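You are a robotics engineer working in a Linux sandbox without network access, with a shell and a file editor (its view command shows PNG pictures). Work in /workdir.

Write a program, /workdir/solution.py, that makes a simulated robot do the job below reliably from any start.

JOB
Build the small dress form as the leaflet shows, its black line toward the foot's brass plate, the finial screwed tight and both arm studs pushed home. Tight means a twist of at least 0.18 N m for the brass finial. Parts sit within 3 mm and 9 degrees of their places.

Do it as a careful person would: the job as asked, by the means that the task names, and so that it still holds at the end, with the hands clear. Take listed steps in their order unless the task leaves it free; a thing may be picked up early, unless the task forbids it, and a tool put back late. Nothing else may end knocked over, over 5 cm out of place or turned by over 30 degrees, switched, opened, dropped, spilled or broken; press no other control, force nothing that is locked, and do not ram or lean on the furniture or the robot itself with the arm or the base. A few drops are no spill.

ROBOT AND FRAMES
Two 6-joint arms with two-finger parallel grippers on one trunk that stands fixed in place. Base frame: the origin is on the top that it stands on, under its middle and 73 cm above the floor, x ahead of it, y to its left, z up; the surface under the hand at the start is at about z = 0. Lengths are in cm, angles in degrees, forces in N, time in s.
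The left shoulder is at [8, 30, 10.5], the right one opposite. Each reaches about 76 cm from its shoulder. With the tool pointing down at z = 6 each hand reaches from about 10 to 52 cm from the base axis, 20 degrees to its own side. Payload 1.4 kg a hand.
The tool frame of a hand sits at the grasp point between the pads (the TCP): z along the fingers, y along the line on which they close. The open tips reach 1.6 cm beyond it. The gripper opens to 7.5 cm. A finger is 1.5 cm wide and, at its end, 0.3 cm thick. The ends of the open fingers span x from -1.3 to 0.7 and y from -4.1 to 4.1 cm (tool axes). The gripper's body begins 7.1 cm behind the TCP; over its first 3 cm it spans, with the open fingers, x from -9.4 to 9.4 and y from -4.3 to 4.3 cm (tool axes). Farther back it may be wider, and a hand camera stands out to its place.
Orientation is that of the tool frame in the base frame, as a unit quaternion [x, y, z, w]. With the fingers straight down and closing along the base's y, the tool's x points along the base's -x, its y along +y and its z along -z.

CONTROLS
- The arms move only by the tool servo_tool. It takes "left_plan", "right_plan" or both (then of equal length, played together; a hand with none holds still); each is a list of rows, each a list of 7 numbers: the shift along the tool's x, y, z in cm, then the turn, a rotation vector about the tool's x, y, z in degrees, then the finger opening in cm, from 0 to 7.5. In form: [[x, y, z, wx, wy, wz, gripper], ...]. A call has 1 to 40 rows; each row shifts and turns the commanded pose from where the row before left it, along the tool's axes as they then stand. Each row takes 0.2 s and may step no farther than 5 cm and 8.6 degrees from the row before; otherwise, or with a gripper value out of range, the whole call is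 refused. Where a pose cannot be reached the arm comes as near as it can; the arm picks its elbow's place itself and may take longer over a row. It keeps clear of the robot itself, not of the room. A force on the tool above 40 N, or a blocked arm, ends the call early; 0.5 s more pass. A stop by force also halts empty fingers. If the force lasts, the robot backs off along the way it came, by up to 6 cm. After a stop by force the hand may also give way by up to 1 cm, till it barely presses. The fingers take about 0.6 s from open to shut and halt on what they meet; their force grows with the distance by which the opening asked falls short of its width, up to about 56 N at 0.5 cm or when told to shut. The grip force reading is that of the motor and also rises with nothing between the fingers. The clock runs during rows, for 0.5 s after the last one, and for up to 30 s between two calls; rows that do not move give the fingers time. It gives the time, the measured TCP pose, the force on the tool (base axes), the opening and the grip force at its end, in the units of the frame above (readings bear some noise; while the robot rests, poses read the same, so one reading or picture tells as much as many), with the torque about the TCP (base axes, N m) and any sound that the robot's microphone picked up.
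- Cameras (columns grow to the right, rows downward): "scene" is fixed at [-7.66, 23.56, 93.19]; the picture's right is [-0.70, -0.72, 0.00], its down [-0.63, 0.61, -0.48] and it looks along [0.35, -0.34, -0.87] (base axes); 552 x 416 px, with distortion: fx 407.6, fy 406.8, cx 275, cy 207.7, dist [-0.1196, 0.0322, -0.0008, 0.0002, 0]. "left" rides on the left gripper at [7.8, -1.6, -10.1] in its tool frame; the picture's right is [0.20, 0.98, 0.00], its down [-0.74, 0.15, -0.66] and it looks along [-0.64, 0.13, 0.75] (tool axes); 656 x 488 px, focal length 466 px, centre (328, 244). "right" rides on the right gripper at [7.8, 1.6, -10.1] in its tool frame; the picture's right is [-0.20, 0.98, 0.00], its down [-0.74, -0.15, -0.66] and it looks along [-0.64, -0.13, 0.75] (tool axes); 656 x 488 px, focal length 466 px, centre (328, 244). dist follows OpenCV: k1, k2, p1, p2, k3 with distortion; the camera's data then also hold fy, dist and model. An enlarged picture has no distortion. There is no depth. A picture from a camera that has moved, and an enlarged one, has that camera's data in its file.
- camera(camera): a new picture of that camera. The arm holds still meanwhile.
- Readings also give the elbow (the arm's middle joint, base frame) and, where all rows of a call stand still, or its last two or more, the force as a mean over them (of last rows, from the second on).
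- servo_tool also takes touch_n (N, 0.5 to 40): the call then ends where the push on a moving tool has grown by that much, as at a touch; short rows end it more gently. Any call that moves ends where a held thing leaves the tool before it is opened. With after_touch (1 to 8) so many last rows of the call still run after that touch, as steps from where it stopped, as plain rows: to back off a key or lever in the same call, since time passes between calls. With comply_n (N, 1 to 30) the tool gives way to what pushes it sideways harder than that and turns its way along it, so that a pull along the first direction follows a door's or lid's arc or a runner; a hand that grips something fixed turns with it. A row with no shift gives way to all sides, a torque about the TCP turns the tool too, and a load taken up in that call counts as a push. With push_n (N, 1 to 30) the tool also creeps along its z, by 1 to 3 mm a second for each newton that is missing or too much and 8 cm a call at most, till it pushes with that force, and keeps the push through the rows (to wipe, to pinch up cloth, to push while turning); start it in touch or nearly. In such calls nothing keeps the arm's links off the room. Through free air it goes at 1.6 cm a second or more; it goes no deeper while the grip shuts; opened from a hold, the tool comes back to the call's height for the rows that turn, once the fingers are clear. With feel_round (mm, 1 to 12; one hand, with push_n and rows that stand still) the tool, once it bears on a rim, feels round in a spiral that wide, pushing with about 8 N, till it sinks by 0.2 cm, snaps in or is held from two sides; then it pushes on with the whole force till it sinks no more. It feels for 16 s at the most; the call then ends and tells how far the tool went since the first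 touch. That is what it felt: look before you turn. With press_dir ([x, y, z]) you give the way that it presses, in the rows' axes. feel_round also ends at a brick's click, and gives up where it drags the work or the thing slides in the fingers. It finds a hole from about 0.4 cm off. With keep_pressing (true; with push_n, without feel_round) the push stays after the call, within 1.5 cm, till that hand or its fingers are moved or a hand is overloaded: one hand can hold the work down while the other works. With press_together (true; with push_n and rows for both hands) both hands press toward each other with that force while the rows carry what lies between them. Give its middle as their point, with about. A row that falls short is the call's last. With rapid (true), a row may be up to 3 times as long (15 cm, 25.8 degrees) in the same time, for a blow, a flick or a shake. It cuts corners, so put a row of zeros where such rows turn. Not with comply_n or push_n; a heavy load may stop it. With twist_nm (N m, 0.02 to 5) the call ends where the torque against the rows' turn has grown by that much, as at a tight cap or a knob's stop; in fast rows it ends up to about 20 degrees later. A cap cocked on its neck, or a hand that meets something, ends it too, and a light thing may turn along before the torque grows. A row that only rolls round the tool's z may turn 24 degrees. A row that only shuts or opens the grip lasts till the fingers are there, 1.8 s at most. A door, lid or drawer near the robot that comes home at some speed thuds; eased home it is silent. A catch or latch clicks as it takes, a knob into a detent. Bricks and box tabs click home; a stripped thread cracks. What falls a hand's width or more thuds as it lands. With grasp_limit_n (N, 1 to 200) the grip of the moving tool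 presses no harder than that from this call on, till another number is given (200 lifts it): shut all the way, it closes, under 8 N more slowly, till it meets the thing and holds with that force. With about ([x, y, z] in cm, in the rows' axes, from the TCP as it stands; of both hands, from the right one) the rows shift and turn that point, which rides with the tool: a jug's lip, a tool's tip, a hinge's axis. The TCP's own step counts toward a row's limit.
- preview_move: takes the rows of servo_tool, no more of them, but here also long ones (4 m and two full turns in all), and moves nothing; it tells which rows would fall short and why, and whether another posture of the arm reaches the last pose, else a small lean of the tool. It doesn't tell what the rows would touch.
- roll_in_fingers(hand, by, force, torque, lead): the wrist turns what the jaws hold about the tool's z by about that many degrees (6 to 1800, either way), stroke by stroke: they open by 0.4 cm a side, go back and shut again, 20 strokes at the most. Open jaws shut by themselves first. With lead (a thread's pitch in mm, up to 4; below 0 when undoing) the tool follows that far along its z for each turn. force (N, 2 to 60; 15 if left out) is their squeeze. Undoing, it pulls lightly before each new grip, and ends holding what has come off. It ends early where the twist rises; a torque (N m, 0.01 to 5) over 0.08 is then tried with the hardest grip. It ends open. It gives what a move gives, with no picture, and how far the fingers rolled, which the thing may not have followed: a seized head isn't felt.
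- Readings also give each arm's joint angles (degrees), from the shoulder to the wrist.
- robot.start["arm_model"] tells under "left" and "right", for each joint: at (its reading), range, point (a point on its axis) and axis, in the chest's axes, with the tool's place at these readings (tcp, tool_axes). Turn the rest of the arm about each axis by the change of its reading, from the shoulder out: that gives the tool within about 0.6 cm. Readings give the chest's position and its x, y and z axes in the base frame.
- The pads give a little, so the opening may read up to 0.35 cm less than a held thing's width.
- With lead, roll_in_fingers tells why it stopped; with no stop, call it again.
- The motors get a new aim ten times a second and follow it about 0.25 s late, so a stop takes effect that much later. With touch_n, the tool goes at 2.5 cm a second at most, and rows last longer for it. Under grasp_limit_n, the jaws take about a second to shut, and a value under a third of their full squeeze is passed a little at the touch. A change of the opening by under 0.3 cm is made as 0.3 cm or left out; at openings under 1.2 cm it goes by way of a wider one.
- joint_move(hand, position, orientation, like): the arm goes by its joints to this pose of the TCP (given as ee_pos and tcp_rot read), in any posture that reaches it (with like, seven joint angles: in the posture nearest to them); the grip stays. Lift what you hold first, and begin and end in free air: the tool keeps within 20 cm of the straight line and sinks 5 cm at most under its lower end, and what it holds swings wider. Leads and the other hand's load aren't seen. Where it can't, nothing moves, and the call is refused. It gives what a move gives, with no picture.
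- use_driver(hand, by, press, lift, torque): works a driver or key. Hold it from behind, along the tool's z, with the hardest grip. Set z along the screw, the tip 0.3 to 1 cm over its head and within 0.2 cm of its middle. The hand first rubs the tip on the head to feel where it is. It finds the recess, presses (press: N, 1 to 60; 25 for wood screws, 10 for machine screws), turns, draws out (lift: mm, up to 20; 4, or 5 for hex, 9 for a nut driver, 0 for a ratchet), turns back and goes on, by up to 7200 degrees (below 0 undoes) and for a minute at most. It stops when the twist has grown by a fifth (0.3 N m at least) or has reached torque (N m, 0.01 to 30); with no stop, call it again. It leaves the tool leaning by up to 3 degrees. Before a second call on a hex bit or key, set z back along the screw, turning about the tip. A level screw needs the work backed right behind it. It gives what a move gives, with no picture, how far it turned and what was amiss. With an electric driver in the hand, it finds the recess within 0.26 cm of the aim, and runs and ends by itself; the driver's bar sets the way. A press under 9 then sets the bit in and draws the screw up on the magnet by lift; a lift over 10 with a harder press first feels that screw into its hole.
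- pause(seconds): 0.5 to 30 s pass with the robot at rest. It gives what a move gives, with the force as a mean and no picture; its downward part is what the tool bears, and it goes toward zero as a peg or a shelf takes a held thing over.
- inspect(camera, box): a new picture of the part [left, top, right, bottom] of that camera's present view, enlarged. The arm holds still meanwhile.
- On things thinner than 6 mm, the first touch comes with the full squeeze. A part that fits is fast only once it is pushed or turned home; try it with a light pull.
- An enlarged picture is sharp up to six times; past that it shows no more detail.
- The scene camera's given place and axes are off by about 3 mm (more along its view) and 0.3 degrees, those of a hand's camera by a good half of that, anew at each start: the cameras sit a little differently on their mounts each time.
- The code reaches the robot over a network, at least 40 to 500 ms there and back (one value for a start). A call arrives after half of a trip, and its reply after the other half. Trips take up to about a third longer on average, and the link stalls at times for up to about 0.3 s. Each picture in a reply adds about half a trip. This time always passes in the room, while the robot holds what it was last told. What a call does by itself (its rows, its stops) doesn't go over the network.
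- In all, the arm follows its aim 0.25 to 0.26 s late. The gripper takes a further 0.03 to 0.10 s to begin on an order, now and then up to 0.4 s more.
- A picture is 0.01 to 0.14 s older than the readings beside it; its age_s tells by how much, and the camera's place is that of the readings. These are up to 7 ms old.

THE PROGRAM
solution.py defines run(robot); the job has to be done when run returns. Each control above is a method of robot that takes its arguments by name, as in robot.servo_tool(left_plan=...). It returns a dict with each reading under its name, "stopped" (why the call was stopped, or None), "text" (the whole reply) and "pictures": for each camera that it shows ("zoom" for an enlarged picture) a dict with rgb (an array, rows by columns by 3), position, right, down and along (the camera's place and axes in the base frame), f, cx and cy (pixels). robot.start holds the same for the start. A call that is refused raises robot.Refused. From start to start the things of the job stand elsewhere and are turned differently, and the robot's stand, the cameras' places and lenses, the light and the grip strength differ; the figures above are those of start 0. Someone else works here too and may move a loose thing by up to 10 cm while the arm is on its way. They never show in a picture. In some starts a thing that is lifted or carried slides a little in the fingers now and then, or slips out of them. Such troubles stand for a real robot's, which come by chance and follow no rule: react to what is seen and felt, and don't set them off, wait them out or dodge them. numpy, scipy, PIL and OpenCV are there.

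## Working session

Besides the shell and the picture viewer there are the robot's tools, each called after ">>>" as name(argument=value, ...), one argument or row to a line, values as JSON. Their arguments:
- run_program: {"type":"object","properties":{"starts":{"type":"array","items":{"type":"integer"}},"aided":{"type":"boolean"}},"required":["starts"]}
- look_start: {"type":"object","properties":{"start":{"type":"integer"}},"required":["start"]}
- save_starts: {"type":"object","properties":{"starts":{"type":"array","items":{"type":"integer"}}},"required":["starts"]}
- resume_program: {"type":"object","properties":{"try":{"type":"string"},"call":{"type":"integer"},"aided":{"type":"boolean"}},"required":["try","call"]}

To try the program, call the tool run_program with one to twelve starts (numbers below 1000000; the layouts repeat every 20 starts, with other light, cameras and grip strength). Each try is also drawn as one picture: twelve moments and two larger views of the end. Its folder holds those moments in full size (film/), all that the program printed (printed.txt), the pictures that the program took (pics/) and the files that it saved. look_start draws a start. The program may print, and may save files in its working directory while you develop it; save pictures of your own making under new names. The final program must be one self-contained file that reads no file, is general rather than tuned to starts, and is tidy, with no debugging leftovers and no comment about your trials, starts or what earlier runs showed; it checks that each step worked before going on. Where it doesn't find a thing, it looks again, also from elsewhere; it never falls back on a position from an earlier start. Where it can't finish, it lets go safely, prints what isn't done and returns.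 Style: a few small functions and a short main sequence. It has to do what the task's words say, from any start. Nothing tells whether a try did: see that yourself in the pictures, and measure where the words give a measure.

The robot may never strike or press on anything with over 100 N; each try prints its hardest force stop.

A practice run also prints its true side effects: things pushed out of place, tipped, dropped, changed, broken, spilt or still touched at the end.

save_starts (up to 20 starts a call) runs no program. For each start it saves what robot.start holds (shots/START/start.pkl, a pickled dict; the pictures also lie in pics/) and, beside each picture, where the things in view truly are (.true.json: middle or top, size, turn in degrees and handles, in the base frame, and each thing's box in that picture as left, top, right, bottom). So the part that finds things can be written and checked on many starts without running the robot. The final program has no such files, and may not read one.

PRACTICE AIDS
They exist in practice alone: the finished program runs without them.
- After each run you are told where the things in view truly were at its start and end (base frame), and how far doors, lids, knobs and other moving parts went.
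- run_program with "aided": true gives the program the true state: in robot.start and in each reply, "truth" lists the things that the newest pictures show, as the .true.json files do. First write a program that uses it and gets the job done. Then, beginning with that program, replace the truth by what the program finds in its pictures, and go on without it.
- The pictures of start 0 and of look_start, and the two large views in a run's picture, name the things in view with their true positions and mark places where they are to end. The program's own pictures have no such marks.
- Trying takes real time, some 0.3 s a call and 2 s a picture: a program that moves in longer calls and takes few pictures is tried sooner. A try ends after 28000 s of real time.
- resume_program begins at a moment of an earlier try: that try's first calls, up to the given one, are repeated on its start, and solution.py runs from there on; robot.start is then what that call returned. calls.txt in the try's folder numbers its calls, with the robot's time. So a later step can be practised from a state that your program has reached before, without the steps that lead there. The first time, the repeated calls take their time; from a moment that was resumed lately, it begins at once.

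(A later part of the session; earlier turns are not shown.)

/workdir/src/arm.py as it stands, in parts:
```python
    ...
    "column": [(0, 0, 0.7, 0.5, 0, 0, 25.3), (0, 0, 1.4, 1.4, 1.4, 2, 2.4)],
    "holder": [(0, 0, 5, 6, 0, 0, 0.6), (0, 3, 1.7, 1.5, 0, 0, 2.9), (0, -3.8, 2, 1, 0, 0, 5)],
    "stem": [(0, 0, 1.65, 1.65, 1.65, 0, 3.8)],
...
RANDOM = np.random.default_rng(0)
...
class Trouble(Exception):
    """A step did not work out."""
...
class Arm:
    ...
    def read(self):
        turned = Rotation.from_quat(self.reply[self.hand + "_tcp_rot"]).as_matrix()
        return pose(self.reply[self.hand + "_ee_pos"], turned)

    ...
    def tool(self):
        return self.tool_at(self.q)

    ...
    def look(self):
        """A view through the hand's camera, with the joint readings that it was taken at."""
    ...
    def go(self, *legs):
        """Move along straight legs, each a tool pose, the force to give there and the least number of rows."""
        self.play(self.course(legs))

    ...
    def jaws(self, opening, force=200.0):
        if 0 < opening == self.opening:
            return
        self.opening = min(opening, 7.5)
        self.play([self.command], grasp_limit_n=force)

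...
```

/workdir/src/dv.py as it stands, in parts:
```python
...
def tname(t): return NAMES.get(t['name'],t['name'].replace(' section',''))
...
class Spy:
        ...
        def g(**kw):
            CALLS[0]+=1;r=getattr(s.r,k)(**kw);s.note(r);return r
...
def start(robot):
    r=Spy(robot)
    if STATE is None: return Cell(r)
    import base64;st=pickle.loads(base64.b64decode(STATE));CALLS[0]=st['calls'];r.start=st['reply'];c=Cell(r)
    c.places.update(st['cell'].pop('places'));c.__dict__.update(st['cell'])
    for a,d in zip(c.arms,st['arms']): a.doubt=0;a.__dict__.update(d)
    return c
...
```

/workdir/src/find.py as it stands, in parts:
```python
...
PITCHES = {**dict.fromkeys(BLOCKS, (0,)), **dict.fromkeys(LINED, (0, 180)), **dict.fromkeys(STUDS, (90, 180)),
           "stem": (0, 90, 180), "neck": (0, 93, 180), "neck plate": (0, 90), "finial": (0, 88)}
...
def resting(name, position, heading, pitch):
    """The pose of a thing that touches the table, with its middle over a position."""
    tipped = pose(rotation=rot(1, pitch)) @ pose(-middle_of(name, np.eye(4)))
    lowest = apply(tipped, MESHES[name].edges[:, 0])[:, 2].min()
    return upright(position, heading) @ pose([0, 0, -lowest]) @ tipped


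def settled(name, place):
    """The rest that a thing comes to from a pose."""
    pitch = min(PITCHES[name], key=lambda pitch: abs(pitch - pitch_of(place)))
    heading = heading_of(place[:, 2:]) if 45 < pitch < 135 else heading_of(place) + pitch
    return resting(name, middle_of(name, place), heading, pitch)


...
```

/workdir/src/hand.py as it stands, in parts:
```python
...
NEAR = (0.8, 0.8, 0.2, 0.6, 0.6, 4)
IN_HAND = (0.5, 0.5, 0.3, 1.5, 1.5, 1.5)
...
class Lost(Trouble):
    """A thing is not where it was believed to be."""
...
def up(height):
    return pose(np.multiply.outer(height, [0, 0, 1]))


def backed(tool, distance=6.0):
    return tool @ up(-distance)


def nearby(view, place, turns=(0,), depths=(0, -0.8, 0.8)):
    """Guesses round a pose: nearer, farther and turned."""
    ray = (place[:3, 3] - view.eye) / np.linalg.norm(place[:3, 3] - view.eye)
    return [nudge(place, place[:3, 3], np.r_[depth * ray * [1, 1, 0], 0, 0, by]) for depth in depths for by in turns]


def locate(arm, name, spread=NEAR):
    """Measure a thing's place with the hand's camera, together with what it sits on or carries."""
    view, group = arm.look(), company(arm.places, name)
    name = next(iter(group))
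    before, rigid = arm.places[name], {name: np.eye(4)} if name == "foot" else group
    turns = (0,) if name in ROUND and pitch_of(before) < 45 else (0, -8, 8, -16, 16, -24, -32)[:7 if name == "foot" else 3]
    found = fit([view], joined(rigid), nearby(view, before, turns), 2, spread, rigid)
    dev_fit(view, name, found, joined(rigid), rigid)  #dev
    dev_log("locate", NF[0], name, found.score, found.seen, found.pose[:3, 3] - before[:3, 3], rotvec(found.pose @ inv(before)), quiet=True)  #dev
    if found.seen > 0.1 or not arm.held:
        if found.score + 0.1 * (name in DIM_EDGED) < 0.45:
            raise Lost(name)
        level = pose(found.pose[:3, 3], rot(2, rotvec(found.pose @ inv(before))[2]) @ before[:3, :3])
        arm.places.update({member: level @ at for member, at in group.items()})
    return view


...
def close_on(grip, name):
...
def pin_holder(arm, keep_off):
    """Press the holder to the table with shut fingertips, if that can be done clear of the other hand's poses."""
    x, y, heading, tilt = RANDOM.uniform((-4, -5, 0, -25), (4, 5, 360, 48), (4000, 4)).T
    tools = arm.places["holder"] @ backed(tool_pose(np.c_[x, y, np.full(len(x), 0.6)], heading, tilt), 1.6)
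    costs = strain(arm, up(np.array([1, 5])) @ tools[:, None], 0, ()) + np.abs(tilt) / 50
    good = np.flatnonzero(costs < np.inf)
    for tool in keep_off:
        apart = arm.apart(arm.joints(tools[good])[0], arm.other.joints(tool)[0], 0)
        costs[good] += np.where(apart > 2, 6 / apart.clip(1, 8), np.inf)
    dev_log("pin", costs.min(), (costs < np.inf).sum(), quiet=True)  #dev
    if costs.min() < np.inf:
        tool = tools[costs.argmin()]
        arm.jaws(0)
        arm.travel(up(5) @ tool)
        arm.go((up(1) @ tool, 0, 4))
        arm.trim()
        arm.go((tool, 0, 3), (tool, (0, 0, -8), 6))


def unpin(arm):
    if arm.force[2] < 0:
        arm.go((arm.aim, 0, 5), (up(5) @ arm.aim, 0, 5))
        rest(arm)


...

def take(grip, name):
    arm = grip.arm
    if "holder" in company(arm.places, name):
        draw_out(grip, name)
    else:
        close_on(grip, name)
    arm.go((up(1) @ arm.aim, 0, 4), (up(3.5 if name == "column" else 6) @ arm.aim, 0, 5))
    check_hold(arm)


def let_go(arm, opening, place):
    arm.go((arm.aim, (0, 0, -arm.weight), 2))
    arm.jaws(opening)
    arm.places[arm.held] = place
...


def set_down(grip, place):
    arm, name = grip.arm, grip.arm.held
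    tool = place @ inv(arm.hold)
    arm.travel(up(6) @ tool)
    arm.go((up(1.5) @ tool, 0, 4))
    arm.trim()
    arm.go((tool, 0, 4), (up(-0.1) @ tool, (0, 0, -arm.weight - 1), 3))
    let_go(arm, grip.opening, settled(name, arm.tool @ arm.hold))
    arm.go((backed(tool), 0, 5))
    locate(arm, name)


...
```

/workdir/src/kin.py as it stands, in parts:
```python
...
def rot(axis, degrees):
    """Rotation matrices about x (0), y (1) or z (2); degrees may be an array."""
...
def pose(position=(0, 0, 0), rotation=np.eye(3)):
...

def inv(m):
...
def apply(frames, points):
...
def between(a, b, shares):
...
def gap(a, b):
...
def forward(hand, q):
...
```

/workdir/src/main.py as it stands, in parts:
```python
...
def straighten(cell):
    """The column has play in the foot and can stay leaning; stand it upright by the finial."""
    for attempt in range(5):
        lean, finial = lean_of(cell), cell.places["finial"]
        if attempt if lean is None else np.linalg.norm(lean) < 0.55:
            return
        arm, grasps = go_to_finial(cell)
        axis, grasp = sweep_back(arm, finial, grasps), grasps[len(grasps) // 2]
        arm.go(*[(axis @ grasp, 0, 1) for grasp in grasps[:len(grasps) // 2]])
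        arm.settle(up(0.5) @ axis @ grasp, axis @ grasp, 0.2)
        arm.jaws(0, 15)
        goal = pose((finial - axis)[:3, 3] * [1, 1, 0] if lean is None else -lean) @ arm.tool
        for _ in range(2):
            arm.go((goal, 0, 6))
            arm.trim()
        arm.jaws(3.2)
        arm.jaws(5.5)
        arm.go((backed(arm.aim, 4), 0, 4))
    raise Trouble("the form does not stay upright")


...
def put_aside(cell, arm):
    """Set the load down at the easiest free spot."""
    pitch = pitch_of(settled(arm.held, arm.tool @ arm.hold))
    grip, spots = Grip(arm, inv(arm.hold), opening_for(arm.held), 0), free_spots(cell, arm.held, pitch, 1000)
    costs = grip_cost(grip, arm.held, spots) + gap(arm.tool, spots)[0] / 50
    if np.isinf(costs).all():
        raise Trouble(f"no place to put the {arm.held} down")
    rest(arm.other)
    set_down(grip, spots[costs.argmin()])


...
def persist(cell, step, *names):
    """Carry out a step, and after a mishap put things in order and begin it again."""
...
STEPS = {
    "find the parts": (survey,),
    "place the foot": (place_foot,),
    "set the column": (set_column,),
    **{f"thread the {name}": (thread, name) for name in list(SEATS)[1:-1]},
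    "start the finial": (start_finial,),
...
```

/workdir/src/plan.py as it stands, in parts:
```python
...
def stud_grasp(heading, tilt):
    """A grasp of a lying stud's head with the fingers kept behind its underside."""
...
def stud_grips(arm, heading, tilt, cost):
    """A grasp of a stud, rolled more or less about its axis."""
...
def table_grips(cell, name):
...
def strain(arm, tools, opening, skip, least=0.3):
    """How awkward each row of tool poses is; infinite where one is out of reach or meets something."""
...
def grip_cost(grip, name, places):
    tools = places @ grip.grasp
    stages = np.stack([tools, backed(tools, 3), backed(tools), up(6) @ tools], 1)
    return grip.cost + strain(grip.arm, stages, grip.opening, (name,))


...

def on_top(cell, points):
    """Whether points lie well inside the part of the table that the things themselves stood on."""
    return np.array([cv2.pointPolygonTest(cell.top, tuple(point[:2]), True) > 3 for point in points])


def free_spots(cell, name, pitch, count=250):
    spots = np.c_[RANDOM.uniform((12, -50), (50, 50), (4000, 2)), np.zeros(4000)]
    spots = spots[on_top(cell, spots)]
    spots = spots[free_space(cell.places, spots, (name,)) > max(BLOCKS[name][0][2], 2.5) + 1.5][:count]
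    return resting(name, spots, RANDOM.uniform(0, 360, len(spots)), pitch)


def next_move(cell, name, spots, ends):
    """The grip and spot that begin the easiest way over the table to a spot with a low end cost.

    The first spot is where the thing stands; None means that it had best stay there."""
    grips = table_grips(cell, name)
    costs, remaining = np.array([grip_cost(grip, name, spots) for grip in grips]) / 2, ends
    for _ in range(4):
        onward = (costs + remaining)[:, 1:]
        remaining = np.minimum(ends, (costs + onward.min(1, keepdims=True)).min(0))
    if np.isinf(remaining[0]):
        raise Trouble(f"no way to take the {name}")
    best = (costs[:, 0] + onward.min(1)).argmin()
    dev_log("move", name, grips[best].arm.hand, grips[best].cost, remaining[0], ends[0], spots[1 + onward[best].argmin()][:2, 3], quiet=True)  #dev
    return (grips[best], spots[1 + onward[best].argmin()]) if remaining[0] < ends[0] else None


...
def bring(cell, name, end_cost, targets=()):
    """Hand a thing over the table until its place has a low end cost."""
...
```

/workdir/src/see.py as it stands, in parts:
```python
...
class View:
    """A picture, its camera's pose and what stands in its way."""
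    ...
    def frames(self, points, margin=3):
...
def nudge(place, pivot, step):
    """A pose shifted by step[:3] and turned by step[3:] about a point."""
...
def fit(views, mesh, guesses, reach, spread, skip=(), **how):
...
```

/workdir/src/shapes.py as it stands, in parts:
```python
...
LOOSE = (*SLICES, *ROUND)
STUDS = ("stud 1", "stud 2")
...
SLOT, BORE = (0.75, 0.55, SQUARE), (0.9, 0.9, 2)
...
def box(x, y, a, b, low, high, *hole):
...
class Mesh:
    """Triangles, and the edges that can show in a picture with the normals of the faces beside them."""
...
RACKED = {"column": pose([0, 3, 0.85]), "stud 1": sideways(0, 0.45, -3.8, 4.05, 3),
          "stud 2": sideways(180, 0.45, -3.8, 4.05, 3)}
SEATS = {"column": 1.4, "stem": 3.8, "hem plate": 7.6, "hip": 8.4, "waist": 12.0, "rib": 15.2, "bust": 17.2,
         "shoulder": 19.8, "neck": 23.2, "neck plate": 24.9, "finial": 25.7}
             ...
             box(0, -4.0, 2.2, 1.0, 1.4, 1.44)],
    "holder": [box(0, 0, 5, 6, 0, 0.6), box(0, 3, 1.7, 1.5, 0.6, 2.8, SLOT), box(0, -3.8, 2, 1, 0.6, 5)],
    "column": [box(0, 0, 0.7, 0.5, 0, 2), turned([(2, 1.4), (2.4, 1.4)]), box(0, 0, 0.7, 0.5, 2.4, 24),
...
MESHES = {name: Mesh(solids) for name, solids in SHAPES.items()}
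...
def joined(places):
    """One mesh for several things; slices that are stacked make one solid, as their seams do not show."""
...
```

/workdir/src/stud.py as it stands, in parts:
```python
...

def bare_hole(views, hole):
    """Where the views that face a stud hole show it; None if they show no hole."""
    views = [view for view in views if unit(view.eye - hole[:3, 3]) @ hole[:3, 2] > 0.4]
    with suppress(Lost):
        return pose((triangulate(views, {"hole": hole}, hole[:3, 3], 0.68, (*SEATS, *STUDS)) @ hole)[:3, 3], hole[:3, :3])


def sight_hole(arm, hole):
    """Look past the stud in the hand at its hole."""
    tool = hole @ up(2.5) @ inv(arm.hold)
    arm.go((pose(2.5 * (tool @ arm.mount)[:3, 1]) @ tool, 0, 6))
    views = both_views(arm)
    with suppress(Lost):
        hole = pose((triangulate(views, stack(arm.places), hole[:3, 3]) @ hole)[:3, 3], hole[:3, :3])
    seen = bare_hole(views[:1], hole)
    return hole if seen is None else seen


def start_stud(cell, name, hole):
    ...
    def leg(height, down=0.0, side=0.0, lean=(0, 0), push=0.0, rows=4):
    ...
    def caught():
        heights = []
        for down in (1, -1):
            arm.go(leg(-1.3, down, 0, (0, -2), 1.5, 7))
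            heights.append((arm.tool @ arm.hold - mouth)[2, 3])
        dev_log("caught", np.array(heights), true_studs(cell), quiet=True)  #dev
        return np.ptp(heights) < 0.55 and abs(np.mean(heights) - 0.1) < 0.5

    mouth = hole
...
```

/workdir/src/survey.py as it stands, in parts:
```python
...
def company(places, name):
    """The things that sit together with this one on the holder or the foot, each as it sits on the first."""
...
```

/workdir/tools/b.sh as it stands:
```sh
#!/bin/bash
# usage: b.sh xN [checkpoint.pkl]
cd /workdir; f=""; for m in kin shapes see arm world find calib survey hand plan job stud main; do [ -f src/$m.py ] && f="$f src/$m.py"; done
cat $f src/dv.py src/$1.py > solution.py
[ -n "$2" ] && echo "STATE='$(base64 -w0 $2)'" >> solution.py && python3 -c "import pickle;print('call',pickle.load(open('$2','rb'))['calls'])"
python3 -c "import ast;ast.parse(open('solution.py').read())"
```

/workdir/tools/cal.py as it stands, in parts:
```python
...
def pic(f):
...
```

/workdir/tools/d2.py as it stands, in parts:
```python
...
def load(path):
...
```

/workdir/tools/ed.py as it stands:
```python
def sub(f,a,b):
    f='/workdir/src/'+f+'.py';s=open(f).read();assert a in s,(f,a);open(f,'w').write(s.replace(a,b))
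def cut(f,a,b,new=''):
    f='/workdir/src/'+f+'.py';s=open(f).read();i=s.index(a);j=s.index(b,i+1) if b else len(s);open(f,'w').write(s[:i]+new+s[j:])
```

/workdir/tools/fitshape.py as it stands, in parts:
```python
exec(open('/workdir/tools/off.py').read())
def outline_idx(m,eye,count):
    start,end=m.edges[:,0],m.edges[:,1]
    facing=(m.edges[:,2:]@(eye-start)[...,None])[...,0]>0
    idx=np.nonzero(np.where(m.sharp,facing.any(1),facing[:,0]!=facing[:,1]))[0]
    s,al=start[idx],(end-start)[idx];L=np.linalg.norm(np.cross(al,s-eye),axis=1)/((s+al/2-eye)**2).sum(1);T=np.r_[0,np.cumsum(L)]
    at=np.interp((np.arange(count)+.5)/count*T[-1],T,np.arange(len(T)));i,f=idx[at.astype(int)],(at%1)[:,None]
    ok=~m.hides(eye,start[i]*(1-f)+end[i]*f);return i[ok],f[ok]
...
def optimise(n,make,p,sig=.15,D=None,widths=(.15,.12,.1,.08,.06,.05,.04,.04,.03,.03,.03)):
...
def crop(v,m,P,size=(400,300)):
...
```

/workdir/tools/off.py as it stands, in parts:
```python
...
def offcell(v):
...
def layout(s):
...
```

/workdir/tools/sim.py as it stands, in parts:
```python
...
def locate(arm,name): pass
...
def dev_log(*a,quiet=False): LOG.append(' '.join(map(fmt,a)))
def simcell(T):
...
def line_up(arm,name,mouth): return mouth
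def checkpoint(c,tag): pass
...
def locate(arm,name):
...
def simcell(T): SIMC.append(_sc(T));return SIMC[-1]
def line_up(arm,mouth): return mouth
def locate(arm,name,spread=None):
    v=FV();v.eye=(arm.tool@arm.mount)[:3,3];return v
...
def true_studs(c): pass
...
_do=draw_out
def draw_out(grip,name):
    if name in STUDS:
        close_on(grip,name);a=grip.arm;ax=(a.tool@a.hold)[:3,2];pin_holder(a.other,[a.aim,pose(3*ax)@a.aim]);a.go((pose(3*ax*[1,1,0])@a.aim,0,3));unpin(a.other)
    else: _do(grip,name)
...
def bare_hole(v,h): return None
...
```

```bash
cd /workdir && cat >> tools/cal.py <<'E'
def ckviews(s,ck,lo,hi,run='045',width=4.5):
    """hand views of a run between two call numbers, with the state of a checkpoint"""
    d=f'/workdir/runs/{run}_start{s}';st=pickle.load(open(f'{d}/ck_{ck}.pkl','rb'));rep={}
    for k in('left','right'):
        T=forward(k,np.array([100 if k=='left' else -100,-50,120,10,0,0.]));rep.update({k+'_ee_pos':T[:3,3],k+'_tcp_rot':Rotation.from_matrix(T[:3,:3]).as_quat(),k+'_grip_width':width})
    lo=st['calls'] if lo is None else lo
    for f in sorted(glob.glob(f'{d}/pics/*t.png'),key=lambda f:int(os.path.basename(f).split('_')[0])):
        n,h=os.path.basename(f)[:-4].split('_')
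        if lo<=int(n)<=hi:
            p=pic(f);v=View(p);v.reply=rep;c=offcell(v);c.places.update(st['cell']['places'])
            for a,dd in zip(c.arms,st['arms']): a.__dict__.update(dd);a.held=None
            a=getattr(c,h);T=v.camera@inv(a.given_mount);a.reply=dict(rep,**{h+'_ee_pos':T[:3,3],h+'_tcp_rot':Rotation.from_matrix(T[:3,:3]).as_quat()})
            c.robot.camera=lambda camera:dict(pictures={h:p});yield int(n),c,a,a.look()
E
cat > /tmp/t.py <<'E'
exec(open('/workdir/tools/cal.py').read())
src=open('/workdir/tools/fitshape.py').read();exec(src[src.index('def outline_idx'):])
D=[];m=MESHES['holder']
for s in (40,41,42,43,44,45,46,47,50):
    k=0
    for n,c,a,v in ckviews(s,14,None,9999):
        P=c.places['holder']
        if np.linalg.norm(v.eye-P[:3,3])<30 and v.frames(P[:3,3][None])[0] and k<5:
            F=fit([v],m,nearby(v,P,(0,-5,5),(0,-1,1,-2,2)),2.5,(1,1,.4,1,1,4),('holder',))
            if F.score>.42 and F.seen>.5: D.append([v,F.pose,F.pose,np.array([1,1,.4,1,1,4.]),(s,n)]);k+=1
print(len(D))
def make(p): return [box(0,0,p[0],p[1],0,p[2]),box(0,p[3],p[4],p[5],p[10],p[6],SLOT),box(0,p[7],p[8],p[9],p[10],p[11])]
p,D=optimise('holder',make,[5,6,.6,3,1.7,1.5,2.8,-3.8,2,1,.6,5],sig=np.array([.02,.02]+[.15]*10),D=D)
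ims=[crop(d[0],Mesh(make(p)),d[1],(600,400))[::-1,::-1] for d in D[1::len(D)//6][:6]]
Image.fromarray(np.vstack([np.hstack(ims[:3]),np.hstack(ims[3:])])).save('/workdir/v/a.png')
E
timeout 550 python3 -u /tmp/t.py
```

```text
39
holder [5.03, 5.99, 0.74, 3.0, 1.69, 1.49, 2.79, -3.79, 2.02, 1.0, 0.83, 5.02] 
   sc [0.67 0.68 0.72 0.57 0.75 0.49 0.51 0.77 0.62 0.54 0.76 0.71 0.5  0.54 0.65 0.52 0.67 0.63 0.56 0.69 0.77 0.54 0.55 0.72 0.63 0.68 0.49 0.68 0.76 0.65 0.66 0.67 0.57 0.65 0.67 0.54 0.55 0.67 0.7 ]
```

View /workdir/v/a.png

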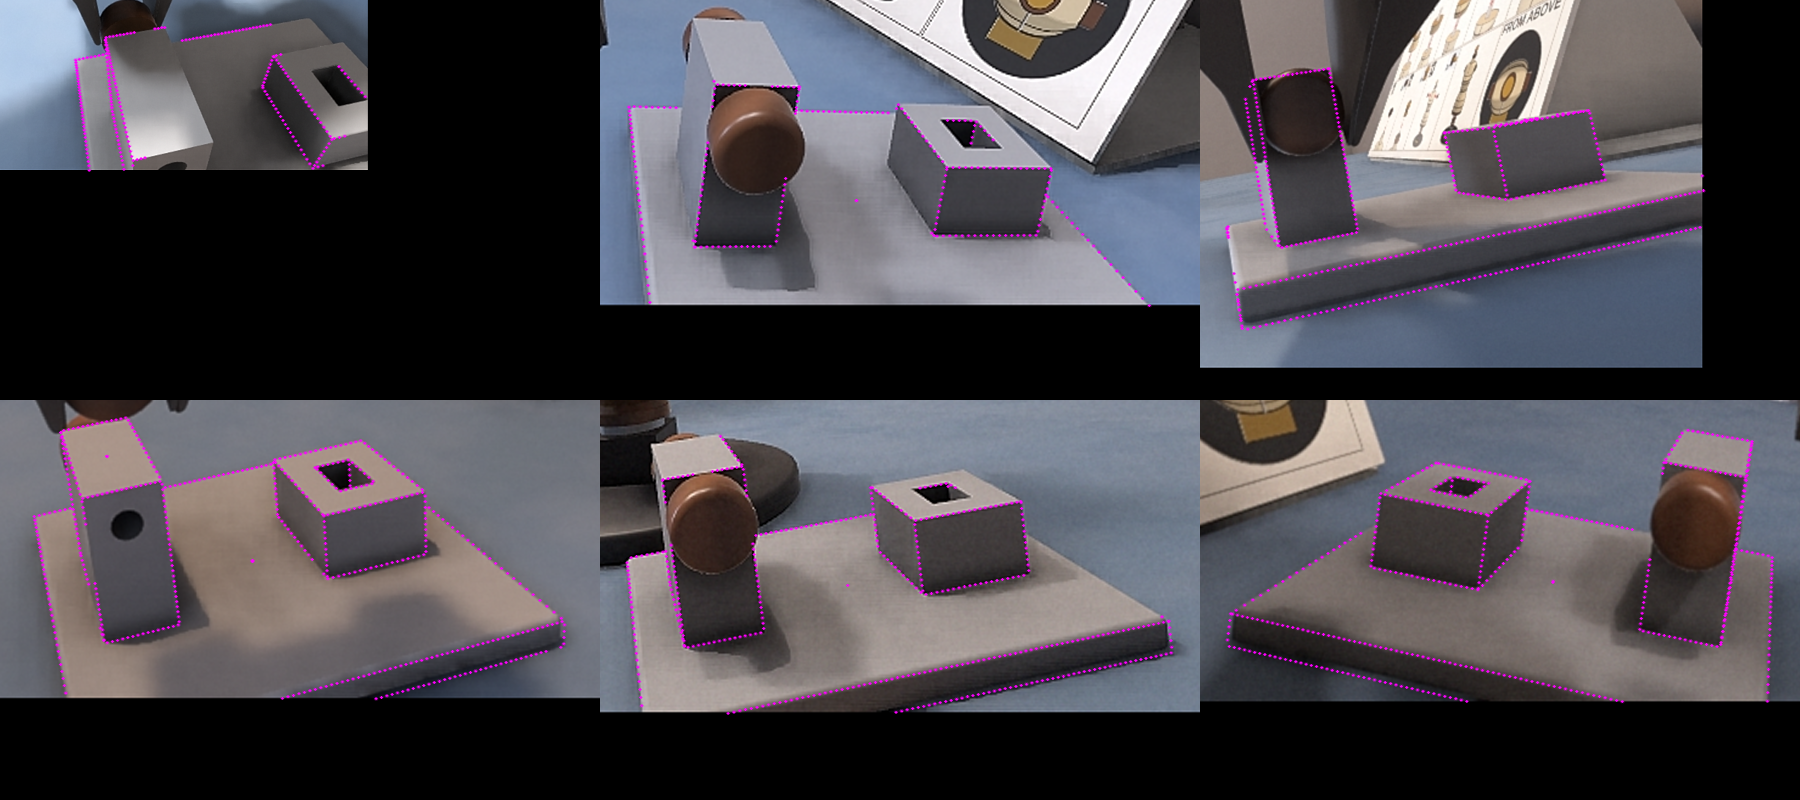

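```bash
cd /workdir && python3 - <<'E'
exec(open('tools/ed.py').read())
sub('shapes','"holder": [box(0, 0, 5, 6, 0, 0.6), box(0, 3, 1.7, 1.5, 0.6, 2.8, SLOT), box(0, -3.8, 2, 1, 0.6, 5)]','"holder": [box(0, 0, 5.02, 6, 0, 0.74), box(0, 3, 1.7, 1.5, 0.8, 2.8, SLOT), box(0, -3.8, 2, 1, 0.8, 5)]')
sub('arm','(0, 0, 5, 6, 0, 0, 0.6)','(0, 0, 5, 6, 0, 0, 0.8)')
sub('hand','np.full(len(x), 0.6)','np.full(len(x), 0.8)')
sub('hand','''def locate(arm, name, spread=NEAR):
    """Measure a thing's place with the hand's camera, together with what it sits on or carries."""''','''def locate(arm, name, spread=NEAR, elsewhere=()):
    """Measure a thing's place with the hand's camera, together with what it sits on or carries."""''')
sub('hand','found = fit([view], joined(rigid), nearby(view, before, turns), 2, spread, rigid)','''found = max((fit([view], joined(rigid), nearby(view, guess, turns), 2, spread, rigid) for guess in (before, *elsewhere)),
                key=lambda found: found.score)''')
cut('hand','def draw_out','def take(','''def holder_stays(arm, name, stages):
    """Draw a part out of the holder in stages, each of legs, a direction and a least gain; go back if the holder follows."""
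    along, way_back = inv(arm.tool) @ arm.places["holder"], []
    for legs, direction, least in stages:
        way_back.insert(0, (arm.aim, 0, 5))
        arm.go(*legs)
        try:
            locate(arm, "holder", IN_HAND, between(arm.places["holder"], arm.tool @ along, [0.5, 1]))
            drawn = (arm.tool @ arm.hold - arm.places["holder"] @ RACKED[name])[:3, 3] @ direction
        except Lost:
            drawn = 0.0
        dev_log("drawn", drawn, arm.places["holder"][:3, 3], quiet=True)  #dev
        if drawn < least:
            arm.go(*way_back)
            return False
    return True


def draw_out(grip, name):
    """Ease a part out of the light holder; if that comes along, grip farther out and pin it with the other hand."""
    arm, length = grip.arm, 2.0 if name == "column" else 1.6
    racked, empty = company(arm.places, name)[name], 0
    for attempt in range(8):
        close_on(grip._replace(grasp=up(0.35 if attempt % 3 else 0.15) @ grip.grasp), name)
        empty += arm.width < 0.5
        if empty == 3:
            raise Lost(name)
        seat = arm.places["holder"] @ RACKED[name]
        axis = arm.places["holder"][:3, :3] @ RACKED[name][:3, 2].round()
        pivot = seat[:3, 3] + axis
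        level = nudge(arm.aim, pivot, np.r_[0, 0, 0, np.degrees(np.cross(seat[:3, 2], axis))])
        free = pose((length + 1.3) * axis) @ level
        rocks = (2, 3, 4.5)[attempt % 3] * np.array([(0, 0), (1, 0), (0, 1), (-1, 0), (0, -1), (0, 0)]) @ seat[:3, :2].T
        first = [(nudge(level, pivot, np.r_[0.28 * k * axis, rock]), (0, 0, -1), 3) for k, rock in enumerate(rocks)]
        stages = (first, axis, 0.3), ([(free, 0, 8)], axis, length - 0.2), ([(up(1.8) @ free, 0, 5)], (0, 0, 1), 0.6)
        if attempt and arm.width > 0.5:
            pin_holder(arm.other, [level, free])
        if arm.width > 0.5 and holder_stays(arm, name, stages[:2 if name == "column" else 3]):
            return unpin(arm.other)
        arm.places["holder"] = seat @ inv(RACKED[name])
        let_go(arm, grip.opening, arm.places["holder"] @ racked)
        unpin(arm.other)
        arm.go((backed(arm.aim), 0, 5))
    raise Trouble(f"the {name} does not come out of the holder")


''')
sub('hand','''def set_down(grip, place):
    arm, name = grip.arm, grip.arm.held
''','''def unrolled(name, grasp):
    """The grasp for setting down: a stud's is turned about its axis until the fingers open level."""
    roll = np.degrees(np.arctan(grasp[0, 1] / grasp[1, 1])) if name in STUDS else 0
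    return pose(rotation=rot(2, roll)) @ grasp


def set_down(grip, place):
    arm, name = grip.arm, grip.arm.held
    arm.hold = inv(unrolled(name, inv(arm.hold)))
''')
sub('hand','''    let_go(arm, grip.opening, settled(name, arm.tool @ arm.hold))
''','''    let_go(arm, arm.width + 0.7, settled(name, arm.tool @ arm.hold))
    arm.jaws(grip.opening)
''')
sub('plan','''    costs, remaining = np.array([grip_cost(grip, name, spots) for grip in grips]) / 2, ends
''','''    costs = np.array([np.r_[grip_cost(grip, name, spots[:1]), putting_cost(grip, name, spots[1:])] for grip in grips]) / 2
    remaining = ends
''')
sub('plan','''    return grip.cost + strain(grip.arm, stages, grip.opening, (name,))
''','''    tips = apply(tools, [(0, -grip.opening / 2, 1.5), (0, grip.opening / 2, 1.5)])[..., 2].min(-1)
    return np.where(tips > 0, grip.cost, np.inf) + strain(grip.arm, stages, grip.opening, (name,))


def putting_cost(grip, name, places):
    return grip_cost(grip._replace(grasp=unrolled(name, grip.grasp)), name, places)
''')
sub('main','costs = grip_cost(grip, arm.held, spots) +','costs = putting_cost(grip, arm.held, spots) +')
sub('plan','''def on_top(cell, points):''','''def on_top(cell, points, margin=3):''')
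sub('plan','True) > 3 for point','True) > margin for point')
sub('plan','spots = spots[on_top(cell, spots)]','spots = spots[on_top(cell, spots, 9 if name in STUDS else 3)]')
sub('stud','''def bare_hole(views, hole):''','''def bare_hole(views, hole, least=0.8):''')
sub('stud','hole[:3, 3], 0.68, (*SEATS','hole[:3, 3], least, (*SEATS')
sub('stud','seen = bare_hole(views[:1], hole)','seen = bare_hole(views[:1], hole, 0.68)')
sub('stud','''        dev_log("caught", np.array(heights), true_studs(cell), quiet=True)  #dev
        return np.ptp(heights) < 0.55 and abs(np.mean(heights) - 0.1) < 0.5
''','''        arm.go(leg(-1.3, 0, 0, (0, -2), 1.5))
        miss = (inv(line_up(arm, hole)) @ arm.tool @ arm.hold)[:3, 3]
        dev_log("caught", np.array(heights), miss, true_studs(cell), quiet=True)  #dev
        return np.ptp(heights) < 0.22 and abs(np.mean(heights) - 0.05) < 0.4 and np.hypot(*miss[:2]) < 0.5
''')
sub('main','np.linalg.norm(lean) < 0.55','np.linalg.norm(lean) < 0.32 + 0.05 * attempt')
E
cat > src/x22.py <<'E'
def rack(c,a):
    T=c.robot.camera(camera=a.hand).get('truth',[]);H=[t for t in T if tname(t)=='holder']
    if not H: return None
    return np.array(H[0]['centre']),H[0]['tilt'],sorted(round(float(((np.array(t['centre'])-H[0]['centre'])@rot(2,H[0]['yaw']))[0]),1) for t in T if 'stud' in t['name'])
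def run(robot):
    c=start(robot)
    for st in list(STEPS.values())[:3]: persist(c,*st)
    checkpoint(c,'col')
    for name in STUDS:
        for k,out in enumerate((.15,-.15,.35,.15,.35,0)):
            G=table_grips(c,name);cs=np.array([grip_cost(g,name,c.places[name][None])[0] for g in G]);cs[:14]-=1
            i=(cs+RANDOM.uniform(0,.5,len(cs))).argmin();g=G[i];arm=g.arm
            if np.isinf(cs[i]): break
            close_on(g._replace(grasp=up(out)@g.grasp),name);w=arm.width;r0=rack(c,arm);home=arm.aim
            seat=arm.places["holder"]@RACKED[name];axis=arm.places["holder"][:3,:3]@RACKED[name][:3,2].round();pivot=seat[:3,3]+axis
            locate(arm,'holder',IN_HAND);d0=(arm.tool@arm.hold-arm.places["holder"]@RACKED[name])[:3,3]@axis
            level=nudge(arm.aim,pivot,np.r_[0,0,0,np.degrees(np.cross(seat[:3,2],axis))])
            rocks=2*np.array([(0,0),(1,0),(0,1),(-1,0),(0,-1),(0,0)])@seat[:3,:2].T
            first=[(nudge(level,pivot,np.r_[0.28*k*axis,rock]),(0,0,-1),3) for k,rock in enumerate(rocks)]
            holder_stays(arm,name,[(first,axis,-9)]);d1=(arm.tool@arm.hold-arm.places["holder"]@RACKED[name])[:3,3]@axis;r1=rack(c,arm)
            dev_log('TRIAL',name[-1],arm.hand[0],i//7,i%7-3,'out',float(out),'w',w,'d',d0,d1,*(('holder',(r1[0]-r0[0])@axis,r0[1],r1[1],r0[2],r1[2]) if r0 and r1 else ()),quiet=True)
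            arm.go((pose(-.6*axis)@level,0,6),(home,0,3));arm.places['holder']=seat@inv(RACKED[name]);let_go(arm,g.opening,seat);arm.go((backed(arm.aim),0,5))
    for name in STUDS:
        for k in range(2):
            p=c.places[name].copy()
            persist(c,lambda c:bring(c,name,lambda s:np.where(gap(p,s)[0]>8,0,np.inf)))
E
sed -i 's/^def locate(arm,name,spread=None):/def locate(arm,name,spread=None,e=None):/' tools/sim.py
cat > /tmp/t.py <<'E'
exec(open('/workdir/tools/sim.py').read())
for n in LOOSE+STUDS[:1]+('foot',):
    c=simcell(layout(5))
    for p in PITCHES[n]:
        P=c.places[n]=resting(n,(30,0,0),0,p)
        print(n,p,sorted({round(float(apply(P@g.grasp,[(0,-g.opening/2,1.5),(0,g.opening/2,1.5)])[:,2].min()),2) for g in table_grips(c,n) if g.cost==1 or n not in STUDS})[:3],end='; ')
print(unrolled('stud 1',stud_grips(None,0,45,1)[0].grasp)-stud_grasp(0,45))
E
timeout 200 python3 -u /tmp/t.py; tools/b.sh x22
```

```text
hem plate 0 [0.22, 0.31, 0.36]; hip 0 [0.7, 0.74, 0.79]; hip 180 [0.39, 0.4, 0.44]; waist 0 [0.4, 0.49, 0.54]; waist 180 [0.39, 0.4, 0.44]; rib 0 [0.68, 0.7, 0.79]; rib 180 [0.39, 0.4, 0.44]; bust 0 [0.6, 0.63, 0.69]; bust 180 [0.39, 0.4, 0.44]; shoulder 0 [0.39, 0.4, 0.49]; shoulder 180 [0.39, 0.4, 0.44]; stem 0 [1.1, 1.19, 1.24]; stem 90 [0.39, 0.4, 0.44]; stem 180 [0.39, 0.4, 0.44]; neck 0 [0.4, 0.49, 0.54]; neck 93 [0.39, 0.4, 0.44]; neck 180 [0.39, 0.4, 0.44]; neck plate 0 [0.22, 0.31, 0.36]; neck plate 90 [0.39, 0.4, 0.44]; finial 0 [0.88, 0.9, 0.99]; finial 88 [0.39, 0.4, 0.44]; stud 1 90 [0.32, 0.34, 0.36]; stud 1 180 [0.39, 0.4, 0.44]; foot 0 [1.9, 1.99, 2.04]; [[ 0. -0.  0.  0.]
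 [ 0.  0.  0. -0.]
 [ 0.  0.  0.  0.]
 [ 0.  0.  0.  0.]]
```

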